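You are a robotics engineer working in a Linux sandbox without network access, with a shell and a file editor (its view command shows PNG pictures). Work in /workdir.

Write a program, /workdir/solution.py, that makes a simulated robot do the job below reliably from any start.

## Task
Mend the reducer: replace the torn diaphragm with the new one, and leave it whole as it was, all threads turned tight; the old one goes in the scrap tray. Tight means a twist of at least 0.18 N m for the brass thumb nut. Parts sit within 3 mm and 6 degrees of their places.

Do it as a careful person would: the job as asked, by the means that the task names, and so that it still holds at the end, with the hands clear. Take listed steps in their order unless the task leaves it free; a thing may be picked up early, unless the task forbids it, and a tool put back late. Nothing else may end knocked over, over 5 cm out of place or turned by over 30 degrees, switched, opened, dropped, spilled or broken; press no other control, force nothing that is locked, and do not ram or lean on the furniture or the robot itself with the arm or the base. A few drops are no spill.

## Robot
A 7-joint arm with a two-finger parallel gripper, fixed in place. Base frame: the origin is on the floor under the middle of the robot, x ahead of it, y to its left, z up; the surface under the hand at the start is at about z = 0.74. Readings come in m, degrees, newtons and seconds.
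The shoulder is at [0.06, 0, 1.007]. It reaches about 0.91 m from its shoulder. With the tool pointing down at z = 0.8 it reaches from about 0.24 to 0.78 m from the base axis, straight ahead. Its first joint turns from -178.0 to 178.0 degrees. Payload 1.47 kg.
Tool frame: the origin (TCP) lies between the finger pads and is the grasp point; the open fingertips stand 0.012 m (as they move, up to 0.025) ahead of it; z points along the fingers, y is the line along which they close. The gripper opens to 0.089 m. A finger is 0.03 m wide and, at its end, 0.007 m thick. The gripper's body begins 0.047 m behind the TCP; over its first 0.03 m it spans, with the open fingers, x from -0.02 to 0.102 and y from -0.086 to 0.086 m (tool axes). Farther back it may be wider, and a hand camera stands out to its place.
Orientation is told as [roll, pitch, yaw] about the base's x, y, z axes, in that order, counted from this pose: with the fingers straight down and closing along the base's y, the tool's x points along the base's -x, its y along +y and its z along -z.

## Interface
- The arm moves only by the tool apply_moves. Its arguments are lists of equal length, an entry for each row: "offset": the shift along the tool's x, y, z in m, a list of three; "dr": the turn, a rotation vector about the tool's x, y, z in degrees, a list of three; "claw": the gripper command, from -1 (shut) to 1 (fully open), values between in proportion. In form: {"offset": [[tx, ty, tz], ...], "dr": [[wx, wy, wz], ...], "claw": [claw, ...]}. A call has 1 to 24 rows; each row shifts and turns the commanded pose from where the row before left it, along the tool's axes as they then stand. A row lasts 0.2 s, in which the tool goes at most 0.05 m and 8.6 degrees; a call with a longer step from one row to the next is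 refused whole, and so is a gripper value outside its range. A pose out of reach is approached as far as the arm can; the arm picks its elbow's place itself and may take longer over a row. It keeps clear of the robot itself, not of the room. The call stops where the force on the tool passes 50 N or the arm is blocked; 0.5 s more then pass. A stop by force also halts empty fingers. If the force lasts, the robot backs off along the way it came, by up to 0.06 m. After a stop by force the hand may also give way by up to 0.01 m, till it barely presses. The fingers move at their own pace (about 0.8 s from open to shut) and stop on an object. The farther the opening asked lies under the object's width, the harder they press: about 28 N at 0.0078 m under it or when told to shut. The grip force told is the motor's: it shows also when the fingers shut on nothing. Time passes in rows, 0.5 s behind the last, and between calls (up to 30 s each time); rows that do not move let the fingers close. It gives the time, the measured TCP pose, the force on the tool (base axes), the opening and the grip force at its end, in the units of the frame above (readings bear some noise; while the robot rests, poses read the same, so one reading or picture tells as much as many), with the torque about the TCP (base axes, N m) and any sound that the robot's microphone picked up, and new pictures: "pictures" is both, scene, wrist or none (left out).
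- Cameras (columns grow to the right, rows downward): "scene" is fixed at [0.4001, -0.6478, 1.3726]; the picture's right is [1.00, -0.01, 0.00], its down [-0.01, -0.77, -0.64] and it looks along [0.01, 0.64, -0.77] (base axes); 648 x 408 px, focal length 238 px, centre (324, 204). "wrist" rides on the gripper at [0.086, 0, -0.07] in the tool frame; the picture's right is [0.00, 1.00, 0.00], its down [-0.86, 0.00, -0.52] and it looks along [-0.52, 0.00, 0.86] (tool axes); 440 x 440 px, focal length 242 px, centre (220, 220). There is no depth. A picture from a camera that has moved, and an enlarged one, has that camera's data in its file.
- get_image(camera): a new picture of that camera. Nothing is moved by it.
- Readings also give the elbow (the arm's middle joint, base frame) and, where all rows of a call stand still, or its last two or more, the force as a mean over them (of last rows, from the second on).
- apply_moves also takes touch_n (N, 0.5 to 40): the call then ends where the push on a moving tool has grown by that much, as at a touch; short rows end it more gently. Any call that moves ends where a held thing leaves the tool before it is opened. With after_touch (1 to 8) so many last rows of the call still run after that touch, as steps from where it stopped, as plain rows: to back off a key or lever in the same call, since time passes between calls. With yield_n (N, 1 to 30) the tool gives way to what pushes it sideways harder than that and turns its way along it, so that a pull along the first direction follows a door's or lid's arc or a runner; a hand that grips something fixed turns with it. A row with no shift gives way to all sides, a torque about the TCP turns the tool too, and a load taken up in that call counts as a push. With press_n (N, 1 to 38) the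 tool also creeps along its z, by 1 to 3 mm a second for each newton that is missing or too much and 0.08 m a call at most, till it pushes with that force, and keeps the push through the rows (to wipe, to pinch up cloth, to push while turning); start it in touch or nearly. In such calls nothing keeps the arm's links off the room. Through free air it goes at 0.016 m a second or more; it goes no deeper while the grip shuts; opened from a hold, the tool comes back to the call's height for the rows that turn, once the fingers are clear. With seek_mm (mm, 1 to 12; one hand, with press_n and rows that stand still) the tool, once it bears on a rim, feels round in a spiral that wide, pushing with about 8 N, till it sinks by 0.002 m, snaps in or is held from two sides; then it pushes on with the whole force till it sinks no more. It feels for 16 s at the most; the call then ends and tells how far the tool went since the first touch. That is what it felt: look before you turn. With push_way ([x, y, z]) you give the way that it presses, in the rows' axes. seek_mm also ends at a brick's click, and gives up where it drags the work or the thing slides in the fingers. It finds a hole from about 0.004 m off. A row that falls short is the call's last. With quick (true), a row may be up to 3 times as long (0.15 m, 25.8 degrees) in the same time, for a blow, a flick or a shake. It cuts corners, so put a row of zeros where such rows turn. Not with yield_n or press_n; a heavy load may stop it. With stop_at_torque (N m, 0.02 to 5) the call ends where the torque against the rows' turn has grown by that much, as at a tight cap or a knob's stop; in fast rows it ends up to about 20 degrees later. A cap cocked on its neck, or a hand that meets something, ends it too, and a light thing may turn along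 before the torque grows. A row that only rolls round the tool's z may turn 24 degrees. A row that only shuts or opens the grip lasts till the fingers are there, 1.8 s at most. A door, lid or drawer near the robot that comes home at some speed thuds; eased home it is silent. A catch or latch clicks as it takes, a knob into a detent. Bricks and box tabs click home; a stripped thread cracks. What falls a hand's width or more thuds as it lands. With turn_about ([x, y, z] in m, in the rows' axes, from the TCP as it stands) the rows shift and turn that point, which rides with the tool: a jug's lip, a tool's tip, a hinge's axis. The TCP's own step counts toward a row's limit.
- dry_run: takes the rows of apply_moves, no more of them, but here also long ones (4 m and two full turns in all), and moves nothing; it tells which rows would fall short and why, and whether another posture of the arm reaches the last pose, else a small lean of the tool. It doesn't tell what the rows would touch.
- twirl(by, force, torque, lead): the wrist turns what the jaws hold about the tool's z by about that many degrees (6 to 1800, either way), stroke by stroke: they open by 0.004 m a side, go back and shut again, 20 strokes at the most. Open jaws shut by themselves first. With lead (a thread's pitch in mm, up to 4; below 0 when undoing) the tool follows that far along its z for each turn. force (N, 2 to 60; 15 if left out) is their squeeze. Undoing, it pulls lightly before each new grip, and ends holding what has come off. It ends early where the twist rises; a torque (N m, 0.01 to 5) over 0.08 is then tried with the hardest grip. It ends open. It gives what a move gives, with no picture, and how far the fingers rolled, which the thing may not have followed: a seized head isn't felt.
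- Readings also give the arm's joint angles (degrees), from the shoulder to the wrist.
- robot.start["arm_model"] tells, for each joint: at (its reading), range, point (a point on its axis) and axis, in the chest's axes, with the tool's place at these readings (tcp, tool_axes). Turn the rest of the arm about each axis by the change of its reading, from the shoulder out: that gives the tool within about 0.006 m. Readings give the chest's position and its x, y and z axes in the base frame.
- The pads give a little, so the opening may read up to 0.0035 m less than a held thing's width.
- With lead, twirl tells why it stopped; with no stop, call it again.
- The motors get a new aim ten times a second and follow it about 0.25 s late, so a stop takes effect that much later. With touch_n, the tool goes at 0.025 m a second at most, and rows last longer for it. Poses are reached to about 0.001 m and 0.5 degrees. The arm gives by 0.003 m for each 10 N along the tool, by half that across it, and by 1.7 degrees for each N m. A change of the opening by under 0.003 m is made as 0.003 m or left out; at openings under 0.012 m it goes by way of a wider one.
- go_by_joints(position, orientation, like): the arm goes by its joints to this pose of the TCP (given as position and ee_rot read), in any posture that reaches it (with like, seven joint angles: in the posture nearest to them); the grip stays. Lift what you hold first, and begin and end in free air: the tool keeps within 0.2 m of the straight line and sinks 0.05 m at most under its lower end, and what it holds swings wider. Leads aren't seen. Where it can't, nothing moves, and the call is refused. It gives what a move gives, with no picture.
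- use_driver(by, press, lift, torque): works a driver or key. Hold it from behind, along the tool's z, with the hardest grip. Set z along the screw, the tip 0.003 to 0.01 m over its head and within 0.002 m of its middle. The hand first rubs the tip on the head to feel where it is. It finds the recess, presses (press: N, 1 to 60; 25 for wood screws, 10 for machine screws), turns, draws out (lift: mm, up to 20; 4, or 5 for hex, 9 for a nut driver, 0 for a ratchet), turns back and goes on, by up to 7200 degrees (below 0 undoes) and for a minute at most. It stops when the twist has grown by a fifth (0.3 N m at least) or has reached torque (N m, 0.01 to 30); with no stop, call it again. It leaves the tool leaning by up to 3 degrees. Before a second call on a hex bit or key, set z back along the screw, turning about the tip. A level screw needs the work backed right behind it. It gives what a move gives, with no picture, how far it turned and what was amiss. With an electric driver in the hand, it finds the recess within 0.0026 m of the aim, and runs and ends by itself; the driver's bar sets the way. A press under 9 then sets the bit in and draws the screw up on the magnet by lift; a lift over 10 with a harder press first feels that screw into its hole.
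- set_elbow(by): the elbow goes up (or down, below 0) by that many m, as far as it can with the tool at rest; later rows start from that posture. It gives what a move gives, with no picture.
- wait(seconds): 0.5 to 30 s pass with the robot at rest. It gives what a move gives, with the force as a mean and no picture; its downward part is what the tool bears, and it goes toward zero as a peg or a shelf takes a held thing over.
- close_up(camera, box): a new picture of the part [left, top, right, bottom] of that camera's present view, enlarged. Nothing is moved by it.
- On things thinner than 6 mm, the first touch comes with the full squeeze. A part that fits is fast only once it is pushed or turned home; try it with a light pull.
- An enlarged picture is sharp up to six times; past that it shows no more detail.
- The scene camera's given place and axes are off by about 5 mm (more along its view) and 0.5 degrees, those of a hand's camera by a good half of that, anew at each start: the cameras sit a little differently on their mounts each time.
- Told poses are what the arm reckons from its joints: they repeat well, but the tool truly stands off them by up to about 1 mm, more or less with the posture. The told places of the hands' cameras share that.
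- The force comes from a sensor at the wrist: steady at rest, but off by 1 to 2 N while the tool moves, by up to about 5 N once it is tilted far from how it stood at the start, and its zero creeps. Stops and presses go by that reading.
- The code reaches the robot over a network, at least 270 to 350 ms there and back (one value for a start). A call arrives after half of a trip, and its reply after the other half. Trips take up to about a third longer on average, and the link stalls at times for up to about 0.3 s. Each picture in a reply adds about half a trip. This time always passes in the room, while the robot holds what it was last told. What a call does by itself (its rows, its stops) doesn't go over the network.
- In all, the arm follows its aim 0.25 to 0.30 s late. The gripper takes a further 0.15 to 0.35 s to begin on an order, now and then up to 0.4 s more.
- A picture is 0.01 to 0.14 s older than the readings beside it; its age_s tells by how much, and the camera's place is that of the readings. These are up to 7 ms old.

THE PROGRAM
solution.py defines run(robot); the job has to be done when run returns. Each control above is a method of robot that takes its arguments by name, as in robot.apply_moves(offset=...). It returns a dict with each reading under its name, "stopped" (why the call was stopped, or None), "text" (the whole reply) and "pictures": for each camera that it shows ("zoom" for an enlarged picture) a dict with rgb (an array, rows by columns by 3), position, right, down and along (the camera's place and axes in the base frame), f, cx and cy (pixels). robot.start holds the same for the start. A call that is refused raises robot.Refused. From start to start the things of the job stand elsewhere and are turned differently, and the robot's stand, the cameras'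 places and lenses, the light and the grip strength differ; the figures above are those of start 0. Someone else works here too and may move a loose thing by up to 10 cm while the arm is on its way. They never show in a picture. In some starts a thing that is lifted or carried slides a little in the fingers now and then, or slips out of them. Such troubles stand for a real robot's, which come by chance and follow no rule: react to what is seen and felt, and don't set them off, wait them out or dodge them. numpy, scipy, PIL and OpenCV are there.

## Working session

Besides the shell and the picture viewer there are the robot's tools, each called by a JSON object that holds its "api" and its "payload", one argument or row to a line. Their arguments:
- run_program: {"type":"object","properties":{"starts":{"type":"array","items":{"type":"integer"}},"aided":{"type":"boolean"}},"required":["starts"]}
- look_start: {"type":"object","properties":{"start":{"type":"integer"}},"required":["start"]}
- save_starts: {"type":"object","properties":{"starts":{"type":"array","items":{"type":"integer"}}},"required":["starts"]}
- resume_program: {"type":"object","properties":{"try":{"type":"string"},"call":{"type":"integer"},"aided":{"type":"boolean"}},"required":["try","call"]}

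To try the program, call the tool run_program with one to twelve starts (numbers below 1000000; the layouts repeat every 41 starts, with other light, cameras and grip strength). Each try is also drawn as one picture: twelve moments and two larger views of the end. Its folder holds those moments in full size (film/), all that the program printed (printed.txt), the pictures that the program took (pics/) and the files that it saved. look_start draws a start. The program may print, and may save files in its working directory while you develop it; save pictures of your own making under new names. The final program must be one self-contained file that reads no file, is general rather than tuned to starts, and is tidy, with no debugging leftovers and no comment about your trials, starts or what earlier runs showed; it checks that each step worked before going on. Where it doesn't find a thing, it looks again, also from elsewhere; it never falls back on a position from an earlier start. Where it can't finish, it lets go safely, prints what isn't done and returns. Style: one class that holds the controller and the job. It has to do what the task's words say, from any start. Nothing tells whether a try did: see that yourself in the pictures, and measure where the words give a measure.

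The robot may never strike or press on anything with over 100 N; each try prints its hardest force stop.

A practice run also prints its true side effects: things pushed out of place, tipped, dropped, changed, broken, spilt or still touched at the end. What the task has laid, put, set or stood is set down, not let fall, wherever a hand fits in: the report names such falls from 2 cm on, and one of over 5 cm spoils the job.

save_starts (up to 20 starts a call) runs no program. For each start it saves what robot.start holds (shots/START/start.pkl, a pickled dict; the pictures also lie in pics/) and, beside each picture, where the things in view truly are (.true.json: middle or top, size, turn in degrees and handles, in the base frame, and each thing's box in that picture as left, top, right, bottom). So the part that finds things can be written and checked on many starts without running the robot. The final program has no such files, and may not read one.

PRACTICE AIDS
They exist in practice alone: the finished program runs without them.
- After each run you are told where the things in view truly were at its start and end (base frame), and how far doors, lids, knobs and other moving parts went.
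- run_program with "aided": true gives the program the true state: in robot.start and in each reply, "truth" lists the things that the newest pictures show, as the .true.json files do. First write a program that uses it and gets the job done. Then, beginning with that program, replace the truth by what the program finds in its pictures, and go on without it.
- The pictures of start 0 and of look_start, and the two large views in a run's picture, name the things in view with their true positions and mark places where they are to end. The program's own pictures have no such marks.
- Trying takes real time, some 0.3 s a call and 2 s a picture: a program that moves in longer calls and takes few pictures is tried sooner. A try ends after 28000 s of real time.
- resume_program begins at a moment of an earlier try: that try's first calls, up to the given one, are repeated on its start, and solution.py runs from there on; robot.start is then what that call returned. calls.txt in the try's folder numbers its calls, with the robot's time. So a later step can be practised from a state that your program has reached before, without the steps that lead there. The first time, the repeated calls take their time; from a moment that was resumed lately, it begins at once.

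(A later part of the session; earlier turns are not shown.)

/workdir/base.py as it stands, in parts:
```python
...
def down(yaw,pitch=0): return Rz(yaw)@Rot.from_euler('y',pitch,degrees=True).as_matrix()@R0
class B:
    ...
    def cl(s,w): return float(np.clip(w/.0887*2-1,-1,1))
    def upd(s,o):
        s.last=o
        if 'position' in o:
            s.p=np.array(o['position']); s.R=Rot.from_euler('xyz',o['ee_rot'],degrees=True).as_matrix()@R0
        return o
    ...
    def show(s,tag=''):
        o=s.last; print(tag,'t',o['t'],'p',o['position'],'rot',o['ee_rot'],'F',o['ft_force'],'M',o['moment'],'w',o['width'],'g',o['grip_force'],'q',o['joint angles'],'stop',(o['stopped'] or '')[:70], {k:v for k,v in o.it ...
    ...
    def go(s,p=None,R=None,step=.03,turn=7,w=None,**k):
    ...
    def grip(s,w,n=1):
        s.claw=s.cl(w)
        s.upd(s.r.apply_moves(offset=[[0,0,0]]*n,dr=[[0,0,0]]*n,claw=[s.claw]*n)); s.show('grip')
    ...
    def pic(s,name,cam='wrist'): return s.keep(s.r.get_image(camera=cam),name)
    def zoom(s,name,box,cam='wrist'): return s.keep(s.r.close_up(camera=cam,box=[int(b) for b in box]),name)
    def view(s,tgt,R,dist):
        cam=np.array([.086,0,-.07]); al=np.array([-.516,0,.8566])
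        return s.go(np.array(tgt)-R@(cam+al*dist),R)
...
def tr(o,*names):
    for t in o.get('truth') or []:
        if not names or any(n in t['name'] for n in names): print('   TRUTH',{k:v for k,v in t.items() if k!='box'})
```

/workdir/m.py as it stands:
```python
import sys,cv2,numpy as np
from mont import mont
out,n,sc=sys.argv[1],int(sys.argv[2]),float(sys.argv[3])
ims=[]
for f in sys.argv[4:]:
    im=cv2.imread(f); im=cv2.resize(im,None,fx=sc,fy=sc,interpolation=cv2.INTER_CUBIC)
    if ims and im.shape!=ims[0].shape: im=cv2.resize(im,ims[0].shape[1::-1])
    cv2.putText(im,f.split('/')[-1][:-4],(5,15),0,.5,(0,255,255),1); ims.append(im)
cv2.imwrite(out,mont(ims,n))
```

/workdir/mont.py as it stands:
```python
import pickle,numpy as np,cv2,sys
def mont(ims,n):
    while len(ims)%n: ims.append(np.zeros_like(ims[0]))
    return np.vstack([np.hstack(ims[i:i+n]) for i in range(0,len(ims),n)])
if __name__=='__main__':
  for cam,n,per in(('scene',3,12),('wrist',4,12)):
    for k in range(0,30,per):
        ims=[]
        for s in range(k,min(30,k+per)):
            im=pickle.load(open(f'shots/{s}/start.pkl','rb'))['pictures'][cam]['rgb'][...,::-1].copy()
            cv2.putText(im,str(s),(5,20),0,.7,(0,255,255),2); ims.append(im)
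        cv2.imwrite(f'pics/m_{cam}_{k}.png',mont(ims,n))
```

```bash
cd /workdir; cat runs/006*/calls.txt | tail -5; cat > e4.py <<'E'
def undo(b,robot,xy):
    b.go([*xy,.885],down(0),w=.04)
    b.go([*xy,.885],down(-170),turn=20);b.go([*xy,.885],down(-270),turn=20)
    b.go([*xy,.84],down(-270),step=.01)
    for i in range(12):
        n=12
        b.claw=-1
        o=b.upd(robot.apply_moves(offset=[[0,0,0]]+[[0,0,-.00075/n]]*n,dr=[[0,0,0]]+[[0,0,-270/n]]*n,claw=[-1]*(n+1))); b.show('turn')
        o=b.upd(robot.apply_moves(offset=[[0,0,-.002]],dr=[[0,0,0]],claw=[-1])); b.show('pull')
        if o['ft_force'][2]>-2: break
        c=b.cl(.036)
        o=b.upd(robot.apply_moves(offset=[[0,0,.002],[0,0,0]]+[[0,0,0]]*n,dr=[[0,0,0]]*2+[[0,0,270/n]]*n,claw=[-1]+[c]*(n+1))); b.show('back')
def park(b,xy,name):
    b.go(b.p+[0,0,.02],step=.005); tr(b.pic(name+'a'),'nut'); b.zoom(name+'az',[140,200,300,360])
    b.go([*b.p[:2],.905])
    b.go([*xy,.905],down(0)); b.go([*xy,.79],down(0)); b.go([*xy,.765],down(0),step=.002,touch_n=3); b.grip(.045); b.go([*xy,.885]); tr(b.pic(name+'b'),'nut')
def run(robot):
    b=B(robot)
    park(b,[.5,.03],'n1')
    undo(b,robot,[.63,-.052]); park(b,[.5,-.03],'n2')
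    undo(b,robot,[.72,0]); park(b,[.5,-.09],'n3')
    b.go([.66,0,.9],down(0),w=.07); tr(b.pic('c0')); b.zoom('c0z',[110,110,330,330])
    b.go([.66,0,.845],down(0),step=.01); b.grip(0)
    b.go([.66,0,.855],down(0),step=.002); b.go([.66,0,.91],down(0),step=.005); tr(b.pic('c1'))
    b.go([.48,.13,.91],down(0)); b.go([.48,.13,.8],down(0)); b.go([.48,.13,.77],down(0),step=.002,touch_n=3); b.grip(.07); b.go([.48,.13,.9]); b.pic('c2')
    c=[.66,0,.81]
    b.view(c,down(0),.2); tr(b.pic('i1')); b.zoom('i1z',[130,130,310,310])
    b.view(c,down(0,-35),.2); b.pic('i2'); b.zoom('i2z',[130,130,310,310]); b.zoom('i2zz',[180,180,260,260])
    b.view(c,down(0),.2)
E
cat base.py e4.py > solution.py
```

```text
37 147.3 s twirl
38 209.9 s twirl
39 210.2 s get_image
40 228.0 s twirl
41 228.3 s get_image
```

{"api": "resume_program", "payload": {
  "try": "006_start2",
  "call": 40,
  "aided": true
}}

```text
start 2: the program ran to its end; ended at 460 s after 106 calls; force stops 0; side effects: none; picture: runs/007_start2/film.png
truly, at the start (base frame, m): diaphragm middle [0.679, 0.167, 0.751], turned -160.0 degrees; reducer cover middle [0.673, 0.0, 0.827], turned -90.0 degrees; brass thumb nut middle [0.72, 0.0, 0.817], turned -90.0 degrees; brass thumb nut middle [0.63, 0.052, 0.817], turned -90.0 degrees; brass thumb nut middle [0.63, -0.052, 0.817], turned -90.0 degrees; torn diaphragm middle [0.673, 0.0, 0.809], turned -90.0 degrees; scrap top [0.692, -0.194, 0.744], turned -94.0 degrees
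truly, at the end (base frame, m): diaphragm middle [0.679, 0.167, 0.751], turned -160.0 degrees; spring seat middle [0.662, 0.001, 0.821], turned -89.0 degrees; reducer spring middle [0.662, 0.001, 0.837], turned -96.0 degrees; reducer cover middle [0.494, 0.131, 0.767], turned -90.0 degrees; brass thumb nut middle [0.499, -0.089, 0.752], turned -90.0 degrees; brass thumb nut middle [0.501, 0.03, 0.752], turned 88.0 degrees; brass thumb nut middle [0.499, -0.029, 0.752], turned -89.0 degrees; torn diaphragm middle [0.674, 0.001, 0.821], turned -92.0 degrees; scrap top [0.692, -0.194, 0.744], turned -94.0 degrees; scrap tray middle [0.692, -0.194, 0.757], turned -94.0 degrees; reducer leaflet middle [0.999, -0.016, 0.873], turned -98.0 degrees; coil cap middle [0.72, 0.375, 0.747], turned -90.0 degrees
 -96.9, 129.1, -71.7, 67.9, -115.9] stop  {'mean force': [0.01, -0.2, -0.22]}
go [0.48 0.13 0.9 ] t 450.4 p [0.4797, 0.1306, 0.9002] rot [-0.1, 0.1, 0.1] F [0.0, -0.3, -0.5] M [0.03, 0.01, -0.02] w 0.0706 g 0.2 q [115.2, -57.7, -80.4, 124.6, -58.0, 79.3, -120.7] stop  {}
go [0.6428 0.     0.9113] t 453.1 p [0.6436, -0.0002, 0.9114] rot [0.0, 0.2, 0.2] F [0.1, -0.3, -0.3] M [0.04, 0.0, -0.01] w 0.0706 g 0.1 q [126.7, -61.3, -94.9, 89.1, -61.1, 86.3, -146.6] stop  {}
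   TRUTH {'name': 'diaphragm', 'centre': [0.679, 0.167, 0.751], 'size': [0.127, 0.118, 0.022], 'yaw': -160.0, 'tilt': 0, 'foot_top_z': [0.74, 0.762]}
   TRUTH {'name': 'spring seat', 'centre': [0.662, 0.001, 0.821], 'size': [0.037, 0.037, 0.015], 'yaw': -89.0, 'tilt': 1, 'foot_top_z': [0.813, 0.829]}
   TRUTH {'name': 'reducer spring', 'centre': [0.662, 0.001, 0.837], 'size': [0.028, 0.028, 0.03], 'yaw': -96.0, 'tilt': 1, 'foot_top_z': [0.822, 0.852]}
   TRUTH {'name': 'reducer cover', 'centre': [0.494, 0.131, 0.767], 'size': [0.127, 0.118, 0.055], 'yaw': -90.0, 'tilt': 0, 'foot_top_z': [0.74, 0.795]}
   TRUTH {'name': 'brass thumb nut', 'centre': [0.499, -0.089, 0.752], 'size': [0.026, 0.026, 0.025], 'yaw': -90.0, 'tilt': 0, 'foot_top_z': [0.74, 0.765]}
   TRUTH {'name': 'brass thumb nut', 'centre': [0.501, 0.03, 0.752], 'size': [0.026, 0.026, 0.025], 'yaw': 88.0, 'tilt': 0, 'foot_top_z': [0.74, 0.765]}
   TRUTH {'name': 'brass thumb nut', 'centre': [0.499, -0.029, 0.752], 'size': [0.026, 0.026, 0.025], 'yaw': -89.0, 'tilt': 0, 'foot_top_z': [0.74, 0.765]}
   TRUTH {'name': 'torn diaphragm', 'centre': [0.674, 0.001, 0.821], 'size': [0.127, 0.118, 0.022], 'yaw': -92.0, 'tilt': 1, 'foot_top_z': [0.809, 0.833]}
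   TRUTH {'name': 'scrap', 'top': [0.692, -0.194, 0.744], 'size': [0.164, 0.154], 'yaw': -94.0}
   TRUTH {'name': 'scrap tray', 'centre': [0.692, -0.194, 0.757], 'size': [0.17, 0.16, 0.035], 'yaw': -94.0, 'tilt': 0, 'foot_top_z': [0.74, 0.775]}
   TRUTH {'name': 'reducer leaflet', 'centre': [0.999, -0.016, 0.873], 'size': [0.42, 0.193, 0.265], 'yaw': -98.0, 'tilt': 0, 'foot_top_z': [0.74, 1.005]}
go [0.5878 0.     0.8831] t 456.1 p [0.5878, 0.0003, 0.8826] rot [-0.1, -35.3, -0.1] F [0.1, -0.5, -0.8] M [0.04, -0.06, 0.05] w 0.0706 g 0.0 q [94.0, -61.7, -88.9, 134.7, -101.0, 49.7, -117.9] stop  {}
go [0.6428 0.     0.9113] t 459.6 p [0.6423, 0.0002, 0.9112] rot [0.1, 0.2, 0.0] F [0.2, -0.3, -0.5] M [0.02, 0.02, -0.02] w 0.0706 g 0.0 q [126.5, -60.4, -95.5, 89.5, -60.1, 85.6, -146.6] stop  {}
```

```bash
cd /workdir; cut -c1-210 runs/007*/printed.txt
```

```text
go [0.63   0.051  0.8659] t 229.9 p [0.6301, 0.0507, 0.8662] rot [0.3, -0.1, 19.0] F [0.1, -0.1, -1.0] M [0.01, 0.02, -0.01] w 0.0254 g 28.0 q [128.7, -66.8, -94.3, 95.4, -66.9, 83.8, -157.1] stop  {}
   TRUTH {'name': 'brass thumb nut', 'centre': [0.72, 0.0, 0.817], 'size': [0.026, 0.026, 0.025], 'yaw': -90.0, 'tilt': 0, 'foot_top_z': [0.805, 0.83]}
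   TRUTH {'name': 'brass thumb nut', 'centre': [0.63, 0.052, 0.848], 'size': [0.026, 0.026, 0.025], 'yaw': 107.0, 'tilt': 0, 'foot_top_z': [0.836, 0.861]}
   TRUTH {'name': 'brass thumb nut', 'centre': [0.63, -0.052, 0.817], 'size': [0.026, 0.026, 0.025], 'yaw': -90.0, 'tilt': 0, 'foot_top_z': [0.805, 0.83]}
go [0.6301 0.0507 0.905 ] t 232.1 p [0.6295, 0.0501, 0.9047] rot [0.4, 0.0, 19.0] F [0.2, -0.1, -0.8] M [0.01, 0.03, -0.01] w 0.0254 g 27.9 q [128.9, -64.2, -91.5, 92.9, -63.9, 87.2, -158.2] stop  {}
go [0.5   0.03  0.905] t 234.0 p [0.5, 0.0296, 0.9052] rot [0.2, -0.1, 0.3] F [0.1, -0.2, -1.0] M [0.02, 0.03, -0.03] w 0.0254 g 27.7 q [102.5, -61.1, -78.9, 123.8, -60.0, 82.4, -133.0] stop  {}
go [0.5  0.03 0.79] t 235.7 p [0.5, 0.0304, 0.7889] rot [-0.1, 0.2, -0.2] F [0.1, 0.0, -1.0] M [-0.01, 0.01, -0.01] w 0.0254 g 27.7 q [107.0, -65.4, -95.1, 128.3, -72.9, 71.5, -128.5] stop  {}
go [0.5   0.03  0.765] t 238.9 p [0.5006, 0.0292, 0.7702] rot [0.1, -0.1, 0.2] F [-0.1, -0.1, 0.4] M [0.02, 0.06, -0.01] w 0.0254 g 28.4 q [107.7, -66.3, -97.9, 128.5, -75.5, 69.4, -128.4] stop stopped in row 1
grip t 240.4 p [0.5006, 0.0292, 0.7702] rot [0.1, -0.1, 0.2] F [0.3, -0.2, -0.1] M [0.02, 0.04, -0.01] w 0.0452 g 0.0 q [107.7, -66.3, -97.9, 128.5, -75.5, 69.4, -128.4] stop  {'mean force': [0.15, -0.17, -0.1]
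go [0.5   0.03  0.885] t 242.0 p [0.4995, 0.0318, 0.8856] rot [-0.2, -0.3, 0.2] F [0.1, 0.2, -0.2] M [-0.05, 0.01, -0.01] w 0.0452 g 0.1 q [102.9, -60.9, -81.5, 125.5, -61.8, 79.7, -132.1] stop  {}
   TRUTH {'name': 'brass thumb nut', 'centre': [0.72, 0.0, 0.817], 'size': [0.026, 0.026, 0.025], 'yaw': -90.0, 'tilt': 0, 'foot_top_z': [0.805, 0.83]}
   TRUTH {'name': 'brass thumb nut', 'centre': [0.501, 0.03, 0.752], 'size': [0.026, 0.026, 0.025], 'yaw': 88.0, 'tilt': 0, 'foot_top_z': [0.74, 0.765]}
   TRUTH {'name': 'brass thumb nut', 'centre': [0.63, -0.052, 0.817], 'size': [0.026, 0.026, 0.025], 'yaw': -90.0, 'tilt': 0, 'foot_top_z': [0.805, 0.83]}
go [ 0.63  -0.052  0.885] t 244.6 p [0.6302, -0.0524, 0.8829] rot [0.0, 0.2, -0.1] F [0.3, 0.0, -0.2] M [0.0, 0.03, -0.01] w 0.0406 g 0.1 q [118.9, -63.5, -95.0, 94.2, -63.6, 83.9, -149.4] stop  {}
go [ 0.63  -0.052  0.885] t 247.2 p [0.6304, -0.0528, 0.886] rot [-0.2, -0.2, -170.2] F [0.1, 0.1, -0.1] M [-0.02, 0.02, -0.01] w 0.0406 g 0.0 q [123.9, -45.3, -112.6, 95.8, -44.1, 70.1, 11.8] stop  {}
go [ 0.63  -0.052  0.885] t 249.1 p [0.6298, -0.0524, 0.8848] rot [-0.1, 0.1, 90.0] F [0.3, -0.2, -0.1] M [0.01, 0.04, -0.01] w 0.0406 g 0.1 q [133.8, -33.8, -129.8, 98.1, -29.1, 61.9, 103.3] stop  {}
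go [ 0.63  -0.052  0.84 ] t 250.9 p [0.6294, -0.0513, 0.8395] rot [-0.1, 0.1, 90.4] F [0.4, 0.0, -0.1] M [0.0, 0.05, -0.01] w 0.0406 g 0.0 q [134.9, -37.6, -131.8, 100.4, -33.0, 57.0, 105.5] stop  {}
turn t 255.0 p [0.6317, -0.0528, 0.8398] rot [0.0, -0.6, 0.2] F [6.9, 1.4, -3.5] M [-0.15, -0.19, -0.04] w 0.0257 g 28.0 q [118.7, -66.7, -97.9, 96.9, -67.8, 79.5, -148.2] stop  {}
pull t 256.1 p [0.6317, -0.0528, 0.8398] rot [0.0, -0.5, 0.3] F [7.9, 0.6, -6.4] M [-0.09, -0.21, -0.02] w 0.0257 g 27.5 q [118.7, -66.7, -97.9, 96.8, -67.7, 79.6, -148.3] stop  {}
back t 260.2 p [0.6302, -0.0515, 0.8408] rot [0.0, -0.1, 90.0] F [0.5, -0.4, -0.1] M [0.06, 0.07, 0.0] w 0.0363 g 0.0 q [134.8, -37.8, -131.6, 100.0, -32.9, 57.4, 105.6] stop  {}
turn t 264.3 p [0.6318, -0.0526, 0.8418] rot [0.0, -0.7, 0.3] F [6.1, -0.8, -2.9] M [0.2, -0.16, -0.03] w 0.0257 g 27.4 q [118.5, -66.6, -97.7, 97.0, -67.8, 79.6, -148.3] stop  {}
pull t 265.3 p [0.6318, -0.0526, 0.8418] rot [0.0, -0.6, 0.4] F [7.0, -0.3, -6.1] M [0.16, -0.21, -0.01] w 0.0257 g 27.6 q [118.6, -66.6, -97.7, 96.9, -67.8, 79.7, -148.3] stop  {}
back t 269.4 p [0.6292, -0.0518, 0.8426] rot [-0.1, -0.1, 90.0] F [0.0, -0.1, -0.4] M [0.01, 0.0, -0.01] w 0.0355 g 0.1 q [134.3, -37.7, -131.1, 100.3, -33.0, 57.4, 105.7] stop  {}
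turn t 273.4 p [0.6313, -0.0529, 0.8429] rot [0.0, -0.4, 0.3] F [2.7, -1.7, -2.2] M [-0.02, -0.13, -0.03] w 0.0257 g 28.1 q [118.8, -66.6, -97.6, 96.6, -67.5, 80.1, -148.4] stop  {}
pull t 274.5 p [0.6313, -0.053, 0.8429] rot [0.0, -0.4, 0.3] F [6.4, -0.6, -6.3] M [-0.02, -0.19, -0.02] w 0.0257 g 27.3 q [118.7, -66.6, -97.6, 96.7, -67.5, 80.1, -148.4] stop  {}
back t 278.8 p [0.6296, -0.0515, 0.8436] rot [0.0, 0.0, 90.1] F [0.2, -0.2, -0.2] M [0.01, 0.03, 0.0] w 0.0355 g 0.0 q [134.2, -37.8, -130.8, 100.0, -33.3, 57.9, 105.9] stop  {}
turn t 282.6 p [0.6316, -0.0529, 0.8445] rot [0.1, -0.3, 0.3] F [3.0, -1.6, -2.3] M [-0.02, -0.14, -0.03] w 0.0257 g 27.7 q [118.8, -66.9, -97.3, 96.4, -67.6, 80.6, -148.5] stop  {}
pull t 283.7 p [0.6315, -0.0529, 0.8445] rot [0.1, -0.3, 0.3] F [6.3, -0.8, -5.9] M [0.0, -0.17, -0.02] w 0.0257 g 28.2 q [118.7, -66.9, -97.2, 96.5, -67.6, 80.5, -148.5] stop  {}
back t 287.9 p [0.6298, -0.0521, 0.8448] rot [-0.1, 0.0, 89.7] F [0.0, -0.1, 0.1] M [0.0, 0.02, 0.0] w 0.0355 g 0.2 q [133.1, -38.5, -129.3, 99.9, -34.4, 58.4, 106.8] stop  {}
turn t 291.9 p [0.6313, -0.0528, 0.8447] rot [0.1, -0.5, 0.3] F [4.9, -0.9, -2.7] M [0.04, 0.0, -0.03] w 0.0257 g 28.4 q [118.5, -66.9, -97.1, 96.7, -67.8, 80.4, -148.3] stop  {}
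pull t 292.9 p [0.6313, -0.0528, 0.8447] rot [0.1, -0.5, 0.3] F [4.7, -1.4, -5.7] M [0.05, -0.1, -0.01] w 0.0257 g 27.8 q [118.5, -66.9, -97.1, 96.7, -67.8, 80.5, -148.3] stop  {}
back t 297.0 p [0.6296, -0.0523, 0.8456] rot [-0.1, 0.1, 90.1] F [0.4, -0.3, -0.4] M [0.02, 0.06, 0.0] w 0.0355 g 0.0 q [133.5, -38.0, -129.9, 99.9, -33.8, 58.3, 106.1] stop  {}
turn t 301.1 p [0.6308, -0.0528, 0.8462] rot [0.0, -0.6, 0.3] F [4.0, -1.5, -2.8] M [0.0, -0.02, -0.03] w 0.0257 g 28.2 q [118.3, -67.1, -96.6, 96.8, -68.1, 80.7, -148.1] stop  {}
pull t 302.1 p [0.6308, -0.0528, 0.8462] rot [0.0, -0.7, 0.3] F [5.8, -1.3, -6.1] M [0.03, -0.06, -0.03] w 0.0257 g 28.2 q [118.3, -67.1, -96.6, 96.9, -68.1, 80.7, -148.1] stop  {}
back t 306.2 p [0.6296, -0.0514, 0.8464] rot [-0.1, 0.0, 89.9] F [0.2, 0.1, -0.1] M [-0.02, 0.04, -0.02] w 0.0355 g 0.1 q [132.9, -38.3, -129.0, 100.0, -34.4, 58.5, 106.7] stop  {}
turn t 310.1 p [0.6316, -0.0528, 0.8472] rot [0.1, -0.7, 0.3] F [5.5, -0.1, -3.1] M [-0.02, -0.19, -0.03] w 0.0257 g 27.8 q [118.4, -67.1, -96.5, 96.7, -68.1, 80.8, -148.2] stop  {}
pull t 311.2 p [0.6316, -0.0528, 0.8472] rot [0.1, -0.6, 0.4] F [7.2, 0.0, -6.1] M [-0.03, -0.21, -0.03] w 0.0257 g 27.9 q [118.5, -67.1, -96.6, 96.6, -68.0, 80.9, -148.3] stop  {}
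back t 315.0 p [0.63, -0.052, 0.8478] rot [-0.1, -0.1, 90.0] F [-0.1, -0.1, 0.1] M [0.01, -0.01, -0.02] w 0.0355 g 0.0 q [133.0, -38.3, -129.1, 99.6, -34.1, 58.8, 106.3] stop  {}
turn t 318.9 p [0.6307, -0.0524, 0.8503] rot [-0.3, -0.5, 0.4] F [2.8, -1.6, -1.1] M [-0.04, -0.06, -0.01] w 0.0257 g 27.9 q [118.5, -67.0, -96.1, 96.6, -68.2, 81.5, -148.1] stop  {}
pull t 319.9 p [0.6298, -0.051, 0.8516] rot [-0.2, -0.3, 0.2] F [0.1, 0.3, -0.8] M [-0.05, 0.03, -0.01] w 0.0257 g 28.4 q [118.6, -66.9, -96.1, 96.5, -67.8, 81.8, -147.9] stop  {}
go [ 0.6298 -0.051   0.8716] t 321.8 p [0.6296, -0.0517, 0.8717] rot [-0.2, -0.2, 0.0] F [0.2, -0.3, -0.9] M [0.03, 0.03, -0.01] w 0.0257 g 27.9 q [118.5, -65.4, -94.6, 95.5, -66.1, 83.5, -148.4] stop  {}
   TRUTH {'name': 'brass thumb nut', 'centre': [0.72, 0.0, 0.817], 'size': [0.026, 0.026, 0.025], 'yaw': -90.0, 'tilt': 0, 'foot_top_z': [0.805, 0.83]}
   TRUTH {'name': 'brass thumb nut', 'centre': [0.501, 0.03, 0.752], 'size': [0.026, 0.026, 0.025], 'yaw': 88.0, 'tilt': 0, 'foot_top_z': [0.74, 0.765]}
   TRUTH {'name': 'brass thumb nut', 'centre': [0.628, -0.051, 0.846], 'size': [0.026, 0.026, 0.025], 'yaw': -89.0, 'tilt': 0, 'foot_top_z': [0.833, 0.858]}
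go [ 0.6296 -0.0517  0.905 ] t 324.0 p [0.6298, -0.052, 0.9041] rot [0.2, 0.0, 0.1] F [0.1, -0.4, -0.9] M [0.04, 0.01, -0.01] w 0.0257 g 28.0 q [118.7, -63.4, -92.3, 93.0, -63.4, 86.5, -149.7] stop  {}
go [ 0.5   -0.03   0.905] t 325.9 p [0.4989, -0.0306, 0.9051] rot [-0.2, -0.1, 0.0] F [0.3, -0.2, -0.7] M [0.01, 0.05, -0.01] w 0.0257 g 28.3 q [94.9, -61.9, -78.5, 124.0, -60.7, 83.3, -140.0] stop  {}
go [ 0.5  -0.03  0.79] t 327.7 p [0.5007, -0.0288, 0.79] rot [0.0, -0.2, 0.1] F [0.3, -0.2, -0.7] M [0.02, 0.04, -0.01] w 0.0257 g 28.3 q [98.9, -66.6, -94.4, 128.5, -73.9, 72.2, -136.1] stop  {}
go [ 0.5   -0.03   0.765] t 330.2 p [0.5002, -0.0298, 0.7776] rot [0.0, -0.2, 0.1] F [-0.2, -0.5, 0.5] M [0.05, 0.04, 0.0] w 0.0257 g 27.8 q [99.4, -67.1, -96.3, 128.6, -75.4, 71.1, -135.8] stop stopped in row 
grip t 331.7 p [0.5002, -0.0298, 0.7776] rot [0.0, -0.2, 0.1] F [0.2, -0.3, 0.0] M [0.03, 0.04, 0.0] w 0.0449 g 0.1 q [99.4, -67.1, -96.3, 128.6, -75.3, 71.1, -135.8] stop  {'mean force': [0.12, -0.31, 0.06]}
go [ 0.5   -0.03   0.885] t 333.4 p [0.5, -0.0299, 0.8862] rot [0.1, -0.3, 0.0] F [-0.2, -0.1, -0.3] M [-0.01, -0.02, -0.01] w 0.0449 g 0.1 q [95.2, -62.3, -81.1, 125.2, -62.4, 80.8, -139.6] stop  {}
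   TRUTH {'name': 'brass thumb nut', 'centre': [0.72, 0.0, 0.817], 'size': [0.026, 0.026, 0.025], 'yaw': -90.0, 'tilt': 0, 'foot_top_z': [0.805, 0.83]}
   TRUTH {'name': 'brass thumb nut', 'centre': [0.501, 0.03, 0.752], 'size': [0.026, 0.026, 0.025], 'yaw': 88.0, 'tilt': 0, 'foot_top_z': [0.74, 0.765]}
   TRUTH {'name': 'brass thumb nut', 'centre': [0.499, -0.029, 0.752], 'size': [0.026, 0.026, 0.025], 'yaw': -89.0, 'tilt': 0, 'foot_top_z': [0.74, 0.765]}
go [0.72  0.    0.885] t 336.3 p [0.7202, -0.0012, 0.8823] rot [0.1, 0.3, 0.0] F [0.3, -0.1, -0.3] M [-0.01, 0.05, -0.01] w 0.0398 g 0.0 q [144.0, -68.0, -102.9, 64.7, -64.5, 88.7, -154.2] stop  {}
go [0.72  0.    0.885] t 339.1 p [0.7206, 0.0003, 0.8857] rot [0.2, 0.0, -170.1] F [0.2, -0.3, -0.3] M [0.02, 0.03, -0.01] w 0.0398 g 0.1 q [147.1, -59.2, -117.3, 66.0, -50.8, 81.2, 12.4] stop  {}
go [0.72  0.    0.885] t 341.0 p [0.7195, 0.0003, 0.885] rot [0.0, -0.1, 89.7] F [0.3, -0.2, -0.2] M [0.02, 0.05, 0.0] w 0.0398 g 0.0 q [151.6, -52.8, -130.4, 67.4, -38.6, 75.8, 108.3] stop  {}
go [0.72 0.   0.84] t 342.8 p [0.7202, -0.0002, 0.84] rot [0.1, -0.1, 90.5] F [0.2, -0.1, -0.1] M [0.01, 0.03, 0.0] w 0.0398 g 0.0 q [151.1, -55.9, -131.3, 70.2, -41.0, 71.1, 108.9] stop  {}
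turn t 346.9 p [0.7215, -0.0008, 0.8407] rot [-0.2, -0.2, 0.6] F [3.5, -1.5, -3.2] M [-0.14, -0.1, -0.02] w 0.0257 g 27.3 q [142.7, -71.8, -103.2, 68.0, -68.4, 85.1, -153.0] stop  {}
pull t 347.9 p [0.7215, -0.0008, 0.8407] rot [-0.2, -0.1, 0.7] F [6.0, 0.0, -6.2] M [-0.15, -0.15, -0.03] w 0.0257 g 27.9 q [142.6, -71.8, -103.2, 68.0, -68.3, 85.1, -153.1] stop  {}
back t 352.1 p [0.72, -0.0001, 0.8406] rot [0.1, 0.0, 90.4] F [0.3, 0.0, -0.3] M [-0.01, 0.05, 0.0] w 0.0363 g 0.1 q [151.1, -55.9, -131.3, 70.2, -41.1, 71.2, 109.1] stop  {}
turn t 355.9 p [0.7208, -0.0009, 0.8418] rot [-0.1, -0.2, 0.7] F [2.0, -1.7, -1.7] M [-0.03, -0.04, 0.01] w 0.0257 g 28.4 q [142.5, -71.5, -103.4, 68.2, -67.9, 84.9, -153.2] stop  {}
pull t 357.0 p [0.7208, -0.0009, 0.8418] rot [-0.1, -0.2, 0.7] F [3.5, -1.5, -4.9] M [0.0, -0.07, -0.02] w 0.0257 g 27.7 q [142.4, -71.4, -103.4, 68.3, -67.9, 84.9, -153.2] stop  {}
back t 361.1 p [0.7198, -0.0003, 0.842] rot [0.0, 0.0, 90.2] F [0.1, -0.4, -0.2] M [0.04, 0.02, -0.01] w 0.0355 g 0.0 q [151.4, -55.3, -132.0, 70.3, -40.3, 70.9, 109.0] stop  {}
turn t 365.1 p [0.7214, -0.001, 0.8428] rot [-0.1, -0.2, 0.5] F [5.0, -1.3, -2.1] M [-0.01, -0.02, 0.0] w 0.0257 g 27.7 q [142.5, -72.1, -102.4, 67.8, -68.9, 85.7, -152.9] stop  {}
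pull t 366.1 p [0.7214, -0.001, 0.8428] rot [-0.1, -0.2, 0.5] F [6.4, -0.5, -5.3] M [0.01, -0.09, -0.01] w 0.0257 g 28.1 q [142.5, -72.1, -102.4, 67.9, -68.9, 85.7, -152.8] stop  {}
back t 370.4 p [0.7202, -0.0004, 0.8436] rot [0.0, -0.2, 90.1] F [0.2, 0.0, -0.4] M [-0.01, 0.03, -0.02] w 0.0355 g 0.0 q [150.3, -56.2, -129.8, 70.1, -42.0, 71.8, 109.6] stop  {}
turn t 374.3 p [0.7211, -0.0008, 0.8443] rot [-0.1, -0.2, 0.2] F [1.8, -1.5, -2.8] M [-0.02, -0.05, -0.01] w 0.0257 g 27.8 q [142.4, -71.9, -102.4, 68.0, -68.7, 85.7, -152.6] stop  {}
pull t 375.3 p [0.7211, -0.0008, 0.8443] rot [-0.1, -0.2, 0.2] F [2.6, -1.7, -4.4] M [0.0, -0.08, -0.01] w 0.0257 g 27.6 q [142.4, -71.9, -102.4, 68.0, -68.7, 85.7, -152.6] stop  {}
back t 379.4 p [0.7201, -0.0006, 0.8449] rot [-0.1, -0.3, 90.1] F [0.2, -0.2, -0.1] M [0.01, 0.04, -0.01] w 0.0355 g 0.1 q [150.4, -55.9, -130.0, 70.1, -41.6, 71.7, 109.5] stop  {}
turn t 383.4 p [0.7212, -0.0008, 0.8454] rot [0.0, -0.1, 0.6] F [1.5, -1.6, -1.0] M [-0.01, 0.0, -0.03] w 0.0257 g 27.4 q [142.4, -72.4, -101.5, 67.7, -69.4, 86.4, -152.9] stop  {}
pull t 384.5 p [0.7212, -0.0007, 0.8454] rot [0.0, -0.1, 0.6] F [3.1, -1.9, -4.0] M [-0.03, -0.06, -0.02] w 0.0257 g 28.2 q [142.4, -72.3, -101.5, 67.7, -69.4, 86.4, -152.9] stop  {}
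back t 388.5 p [0.7208, -0.0003, 0.8459] rot [0.0, 0.1, 90.0] F [0.1, -0.3, -0.1] M [0.03, 0.01, -0.01] w 0.0355 g 0.1 q [151.0, -55.8, -130.6, 69.8, -41.4, 72.0, 109.5] stop  {}
turn t 393.0 p [0.7213, -0.0009, 0.8465] rot [-0.1, -0.3, 0.4] F [4.3, -0.9, -2.9] M [-0.02, 0.01, -0.03] w 0.0257 g 27.9 q [142.3, -72.2, -101.5, 67.9, -69.4, 86.2, -152.7] stop  {}
pull t 394.1 p [0.7213, -0.0009, 0.8465] rot [-0.1, -0.4, 0.5] F [5.3, -0.7, -4.3] M [-0.07, -0.05, -0.01] w 0.0257 g 27.8 q [142.3, -72.2, -101.5, 68.0, -69.4, 86.2, -152.7] stop  {}
back t 398.2 p [0.7201, -0.0006, 0.8471] rot [0.0, -0.1, 90.0] F [0.2, -0.1, -0.4] M [0.0, 0.04, -0.01] w 0.0355 g 0.2 q [150.1, -56.4, -128.8, 69.7, -42.7, 72.6, 110.0] stop  {}
turn t 402.1 p [0.7211, -0.0008, 0.8476] rot [-0.1, -0.1, 0.5] F [2.1, -1.2, -3.3] M [-0.14, -0.06, -0.02] w 0.0257 g 27.8 q [142.6, -71.9, -101.9, 67.5, -68.8, 86.4, -152.9] stop  {}
pull t 403.2 p [0.7211, -0.0008, 0.8476] rot [-0.1, -0.1, 0.4] F [2.8, -1.2, -4.5] M [-0.19, -0.06, -0.01] w 0.0257 g 27.8 q [142.6, -71.9, -102.0, 67.5, -68.8, 86.4, -152.9] stop  {}
back t 407.2 p [0.7205, -0.0006, 0.8488] rot [0.0, -0.1, 90.1] F [0.0, 0.1, -0.5] M [-0.03, 0.01, -0.01] w 0.0355 g 0.0 q [150.4, -56.0, -129.5, 69.6, -42.0, 72.5, 109.6] stop  {}
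turn t 411.1 p [0.7212, -0.0007, 0.8502] rot [-0.1, -0.3, 0.5] F [2.9, -1.7, -0.9] M [-0.06, -0.08, 0.0] w 0.0257 g 27.6 q [142.4, -72.1, -101.1, 67.6, -69.5, 86.8, -152.7] stop  {}
pull t 412.1 p [0.72, 0.0001, 0.8512] rot [0.1, 0.0, 0.5] F [0.2, -0.2, -1.1] M [0.0, 0.04, 0.0] w 0.0257 g 28.3 q [142.4, -72.1, -101.0, 67.5, -69.2, 87.1, -152.8] stop  {}
go [7.200e-01 1.000e-04 8.712e-01] t 414.0 p [0.7198, -0.0, 0.8718] rot [0.1, 0.0, 0.4] F [0.4, 0.0, -1.0] M [-0.03, 0.05, -0.01] w 0.0257 g 28.0 q [142.8, -70.6, -100.1, 66.2, -68.1, 88.9, -153.2] stop  {}
   TRUTH {'name': 'brass thumb nut', 'centre': [0.718, 0.001, 0.846], 'size': [0.026, 0.026, 0.025], 'yaw': -90.0, 'tilt': 0, 'foot_top_z': [0.834, 0.859]}
   TRUTH {'name': 'brass thumb nut', 'centre': [0.501, 0.03, 0.752], 'size': [0.026, 0.026, 0.025], 'yaw': 88.0, 'tilt': 0, 'foot_top_z': [0.74, 0.765]}
   TRUTH {'name': 'brass thumb nut', 'centre': [0.499, -0.029, 0.752], 'size': [0.026, 0.026, 0.025], 'yaw': -89.0, 'tilt': 0, 'foot_top_z': [0.74, 0.765]}
go [ 0.7198 -0.      0.905 ] t 416.2 p [0.72, 0.0009, 0.9046] rot [0.1, 0.0, 0.4] F [0.3, 0.2, -1.4] M [-0.03, 0.05, -0.01] w 0.0257 g 28.0 q [144.4, -68.4, -99.0, 62.9, -66.7, 92.2, -154.4] stop  {}
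go [ 0.5   -0.09   0.905] t 418.7 p [0.4997, -0.0904, 0.9057] rot [-0.2, 0.2, -0.1] F [0.2, -0.3, -0.9] M [0.02, 0.03, -0.02] w 0.0257 g 27.7 q [89.5, -63.5, -79.0, 121.7, -61.9, 85.2, -147.3] stop  {}
go [ 0.5  -0.09  0.79] t 420.3 p [0.501, -0.0897, 0.7902] rot [0.0, 0.0, -0.2] F [0.2, -0.1, -1.1] M [-0.01, 0.03, -0.01] w 0.0257 g 27.9 q [92.6, -68.7, -94.1, 126.3, -74.8, 74.4, -143.7] stop  {}
go [ 0.5   -0.09   0.765] t 422.9 p [0.5004, -0.0898, 0.7776] rot [0.0, 0.0, 0.3] F [0.0, -0.2, 0.2] M [0.01, 0.03, -0.01] w 0.0257 g 27.6 q [93.0, -69.2, -95.9, 126.6, -76.3, 73.2, -143.8] stop stopped in row 
grip t 424.6 p [0.5004, -0.0898, 0.7776] rot [0.0, 0.0, 0.3] F [0.1, -0.1, -0.1] M [-0.01, 0.03, -0.01] w 0.0449 g 0.0 q [93.0, -69.2, -95.9, 126.6, -76.3, 73.2, -143.8] stop  {'mean force': [0.13, -0.1, -0.02]
go [ 0.5   -0.09   0.885] t 426.2 p [0.4991, -0.0905, 0.8859] rot [0.1, -0.1, 0.3] F [0.3, -0.3, -0.6] M [0.03, 0.05, -0.01] w 0.0449 g 0.1 q [89.3, -64.2, -81.3, 123.4, -63.8, 82.7, -147.3] stop  {}
   TRUTH {'name': 'brass thumb nut', 'centre': [0.499, -0.089, 0.752], 'size': [0.026, 0.026, 0.025], 'yaw': -90.0, 'tilt': 0, 'foot_top_z': [0.74, 0.765]}
   TRUTH {'name': 'brass thumb nut', 'centre': [0.501, 0.03, 0.752], 'size': [0.026, 0.026, 0.025], 'yaw': 88.0, 'tilt': 0, 'foot_top_z': [0.74, 0.765]}
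   TRUTH {'name': 'brass thumb nut', 'centre': [0.499, -0.029, 0.752], 'size': [0.026, 0.026, 0.025], 'yaw': -89.0, 'tilt': 0, 'foot_top_z': [0.74, 0.765]}
go [0.66 0.   0.9 ] t 428.9 p [0.661, -0.0007, 0.8993] rot [0.0, 0.1, 0.2] F [0.1, -0.3, -0.2] M [0.03, 0.02, -0.01] w 0.0694 g 0.1 q [130.2, -63.4, -96.7, 84.9, -62.8, 86.5, -147.7] stop  {}
   TRUTH {'name': 'diaphragm', 'centre': [0.679, 0.167, 0.751], 'size': [0.127, 0.118, 0.022], 'yaw': -160.0, 'tilt': 0, 'foot_top_z': [0.74, 0.762]}
   TRUTH {'name': 'reducer cover', 'centre': [0.673, 0.0, 0.827], 'size': [0.127, 0.118, 0.055], 'yaw': -90.0, 'tilt': 0, 'foot_top_z': [0.8, 0.855]}
   TRUTH {'name': 'brass thumb nut', 'centre': [0.499, -0.089, 0.752], 'size': [0.026, 0.026, 0.025], 'yaw': -90.0, 'tilt': 0, 'foot_top_z': [0.74, 0.765]}
   TRUTH {'name': 'brass thumb nut', 'centre': [0.501, 0.03, 0.752], 'size': [0.026, 0.026, 0.025], 'yaw': 88.0, 'tilt': 0, 'foot_top_z': [0.74, 0.765]}
   TRUTH {'name': 'brass thumb nut', 'centre': [0.499, -0.029, 0.752], 'size': [0.026, 0.026, 0.025], 'yaw': -89.0, 'tilt': 0, 'foot_top_z': [0.74, 0.765]}
   TRUTH {'name': 'torn diaphragm', 'centre': [0.673, 0.0, 0.809], 'size': [0.127, 0.118, 0.022], 'yaw': -90.0, 'tilt': 0, 'foot_top_z': [0.798, 0.82]}
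   TRUTH {'name': 'scrap', 'top': [0.692, -0.194, 0.744], 'size': [0.164, 0.154], 'yaw': -94.0}
   TRUTH {'name': 'scrap tray', 'centre': [0.692, -0.194, 0.757], 'size': [0.17, 0.16, 0.035], 'yaw': -94.0, 'tilt': 0, 'foot_top_z': [0.74, 0.775]}
   TRUTH {'name': 'reducer leaflet', 'centre': [0.999, -0.016, 0.873], 'size': [0.42, 0.193, 0.265], 'yaw': -98.0, 'tilt': 0, 'foot_top_z': [0.74, 1.005]}
go [0.66  0.    0.845] t 432.0 p [0.6595, 0.0007, 0.8449] rot [0.0, 0.1, -0.2] F [0.1, -0.1, -0.4] M [-0.01, 0.02, -0.01] w 0.0694 g 0.0 q [129.7, -66.9, -100.1, 88.7, -66.3, 81.4, -145.4] stop  {}
grip t 434.2 p [0.6591, -0.0001, 0.845] rot [0.0, -0.1, -0.3] F [-0.9, -2.6, -0.2] M [0.01, 0.03, 0.01] w 0.048 g 27.9 q [129.3, -66.8, -100.1, 89.0, -66.5, 81.1, -145.2] stop  {'mean force': [-0.58, -1.66, -0.
go [0.66  0.    0.855] t 436.2 p [0.6596, 0.0002, 0.8532] rot [-0.2, 0.1, -0.2] F [-1.8, -2.6, -4.1] M [-0.12, 0.16, 0.06] w 0.048 g 27.5 q [129.7, -66.2, -99.6, 88.2, -65.8, 82.2, -145.7] stop  {}
go [0.66 0.   0.91] t 439.5 p [0.6604, 0.0005, 0.9114] rot [0.1, -0.1, 0.1] F [0.0, -0.3, -2.8] M [0.03, 0.01, -0.02] w 0.048 g 27.8 q [130.1, -62.5, -95.9, 84.5, -62.0, 87.2, -147.6] stop  {}
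   TRUTH {'name': 'diaphragm', 'centre': [0.679, 0.167, 0.751], 'size': [0.127, 0.118, 0.022], 'yaw': -160.0, 'tilt': 0, 'foot_top_z': [0.74, 0.762]}
   TRUTH {'name': 'reducer cover', 'centre': [0.674, 0.001, 0.894], 'size': [0.127, 0.118, 0.055], 'yaw': -90.0, 'tilt': 1, 'foot_top_z': [0.866, 0.923]}
   TRUTH {'name': 'brass thumb nut', 'centre': [0.499, -0.089, 0.752], 'size': [0.026, 0.026, 0.025], 'yaw': -90.0, 'tilt': 0, 'foot_top_z': [0.74, 0.765]}
   TRUTH {'name': 'brass thumb nut', 'centre': [0.501, 0.03, 0.752], 'size': [0.026, 0.026, 0.025], 'yaw': 88.0, 'tilt': 0, 'foot_top_z': [0.74, 0.765]}
   TRUTH {'name': 'brass thumb nut', 'centre': [0.499, -0.029, 0.752], 'size': [0.026, 0.026, 0.025], 'yaw': -89.0, 'tilt': 0, 'foot_top_z': [0.74, 0.765]}
   TRUTH {'name': 'torn diaphragm', 'centre': [0.674, 0.001, 0.821], 'size': [0.127, 0.118, 0.022], 'yaw': -92.0, 'tilt': 1, 'foot_top_z': [0.809, 0.833]}
   TRUTH {'name': 'scrap', 'top': [0.692, -0.194, 0.744], 'size': [0.164, 0.154], 'yaw': -94.0}
   TRUTH {'name': 'scrap tray', 'centre': [0.692, -0.194, 0.757], 'size': [0.17, 0.16, 0.035], 'yaw': -94.0, 'tilt': 0, 'foot_top_z': [0.74, 0.775]}
   TRUTH {'name': 'reducer leaflet', 'centre': [0.999, -0.016, 0.873], 'size': [0.42, 0.193, 0.265], 'yaw': -98.0, 'tilt': 0, 'foot_top_z': [0.74, 1.005]}
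go [0.48 0.13 0.91] t 442.4 p [0.4801, 0.1291, 0.9095] rot [0.1, -0.1, 0.0] F [0.3, -0.1, -1.9] M [-0.01, 0.05, -0.01] w 0.048 g 27.5 q [114.6, -57.9, -78.9, 124.1, -57.5, 80.4, -120.8] stop  {}
go [0.48 0.13 0.8 ] t 444.1 p [0.4796, 0.1305, 0.7999] rot [0.1, -0.1, 0.1] F [0.3, -0.5, -2.2] M [0.04, 0.04, -0.01] w 0.048 g 27.6 q [119.3, -61.9, -94.5, 129.0, -69.8, 69.4, -116.5] stop  {}
go [0.48 0.13 0.77] t 446.9 p [0.4803, 0.1303, 0.7848] rot [0.1, -0.2, 0.1] F [0.0, 0.2, -0.2] M [-0.02, -0.02, 0.01] w 0.048 g 27.9 q [120.3, -62.4, -96.9, 129.1, -71.8, 67.9, -115.9] stop stopped in row 10: t
grip t 448.6 p [0.4803, 0.1303, 0.7848] rot [0.1, -0.2, 0.1] F [0.0, -0.4, -0.3] M [0.03, 0.01, -0.01] w 0.0706 g 0.0 q [120.3, -62.5, -96.9, 129.1, -71.7, 67.9, -115.9] stop  {'mean force': [0.01, -0.2, -0.22]
go [0.48 0.13 0.9 ] t 450.4 p [0.4797, 0.1306, 0.9002] rot [-0.1, 0.1, 0.1] F [0.0, -0.3, -0.5] M [0.03, 0.01, -0.02] w 0.0706 g 0.2 q [115.2, -57.7, -80.4, 124.6, -58.0, 79.3, -120.7] stop  {}
go [0.6428 0.     0.9113] t 453.1 p [0.6436, -0.0002, 0.9114] rot [0.0, 0.2, 0.2] F [0.1, -0.3, -0.3] M [0.04, 0.0, -0.01] w 0.0706 g 0.1 q [126.7, -61.3, -94.9, 89.1, -61.1, 86.3, -146.6] stop  {}
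   TRUTH {'name': 'diaphragm', 'centre': [0.679, 0.167, 0.751], 'size': [0.127, 0.118, 0.022], 'yaw': -160.0, 'tilt': 0, 'foot_top_z': [0.74, 0.762]}
   TRUTH {'name': 'spring seat', 'centre': [0.662, 0.001, 0.821], 'size': [0.037, 0.037, 0.015], 'yaw': -89.0, 'tilt': 1, 'foot_top_z': [0.813, 0.829]}
   TRUTH {'name': 'reducer spring', 'centre': [0.662, 0.001, 0.837], 'size': [0.028, 0.028, 0.03], 'yaw': -96.0, 'tilt': 1, 'foot_top_z': [0.822, 0.852]}
   TRUTH {'name': 'reducer cover', 'centre': [0.494, 0.131, 0.767], 'size': [0.127, 0.118, 0.055], 'yaw': -90.0, 'tilt': 0, 'foot_top_z': [0.74, 0.795]}
   TRUTH {'name': 'brass thumb nut', 'centre': [0.499, -0.089, 0.752], 'size': [0.026, 0.026, 0.025], 'yaw': -90.0, 'tilt': 0, 'foot_top_z': [0.74, 0.765]}
   TRUTH {'name': 'brass thumb nut', 'centre': [0.501, 0.03, 0.752], 'size': [0.026, 0.026, 0.025], 'yaw': 88.0, 'tilt': 0, 'foot_top_z': [0.74, 0.765]}
   TRUTH {'name': 'brass thumb nut', 'centre': [0.499, -0.029, 0.752], 'size': [0.026, 0.026, 0.025], 'yaw': -89.0, 'tilt': 0, 'foot_top_z': [0.74, 0.765]}
   TRUTH {'name': 'torn diaphragm', 'centre': [0.674, 0.001, 0.821], 'size': [0.127, 0.118, 0.022], 'yaw': -92.0, 'tilt': 1, 'foot_top_z': [0.809, 0.833]}
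   TRUTH {'name': 'scrap', 'top': [0.692, -0.194, 0.744], 'size': [0.164, 0.154], 'yaw': -94.0}
   TRUTH {'name': 'scrap tray', 'centre': [0.692, -0.194, 0.757], 'size': [0.17, 0.16, 0.035], 'yaw': -94.0, 'tilt': 0, 'foot_top_z': [0.74, 0.775]}
   TRUTH {'name': 'reducer leaflet', 'centre': [0.999, -0.016, 0.873], 'size': [0.42, 0.193, 0.265], 'yaw': -98.0, 'tilt': 0, 'foot_top_z': [0.74, 1.005]}
go [0.5878 0.     0.8831] t 456.1 p [0.5878, 0.0003, 0.8826] rot [-0.1, -35.3, -0.1] F [0.1, -0.5, -0.8] M [0.04, -0.06, 0.05] w 0.0706 g 0.0 q [94.0, -61.7, -88.9, 134.7, -101.0, 49.7, -117.9] stop  {}
go [0.6428 0.     0.9113] t 459.6 p [0.6423, 0.0002, 0.9112] rot [0.1, 0.2, 0.0] F [0.2, -0.3, -0.5] M [0.02, 0.02, -0.02] w 0.0706 g 0.0 q [126.5, -60.4, -95.5, 89.5, -60.1, 85.6, -146.6] stop  {}
```

```bash
cd /workdir; R=runs/007_start2; python3 m.py pics/a.png 4 1 $R/n1a.png $R/n1az.png $R/n3a.png $R/n3b.png $R/c0z.png $R/c1.png $R/c2.png $R/i1.png $R/i1z.png $R/i2.png $R/i2z.png $R/i2zz.png
```

```text
(no output)
```

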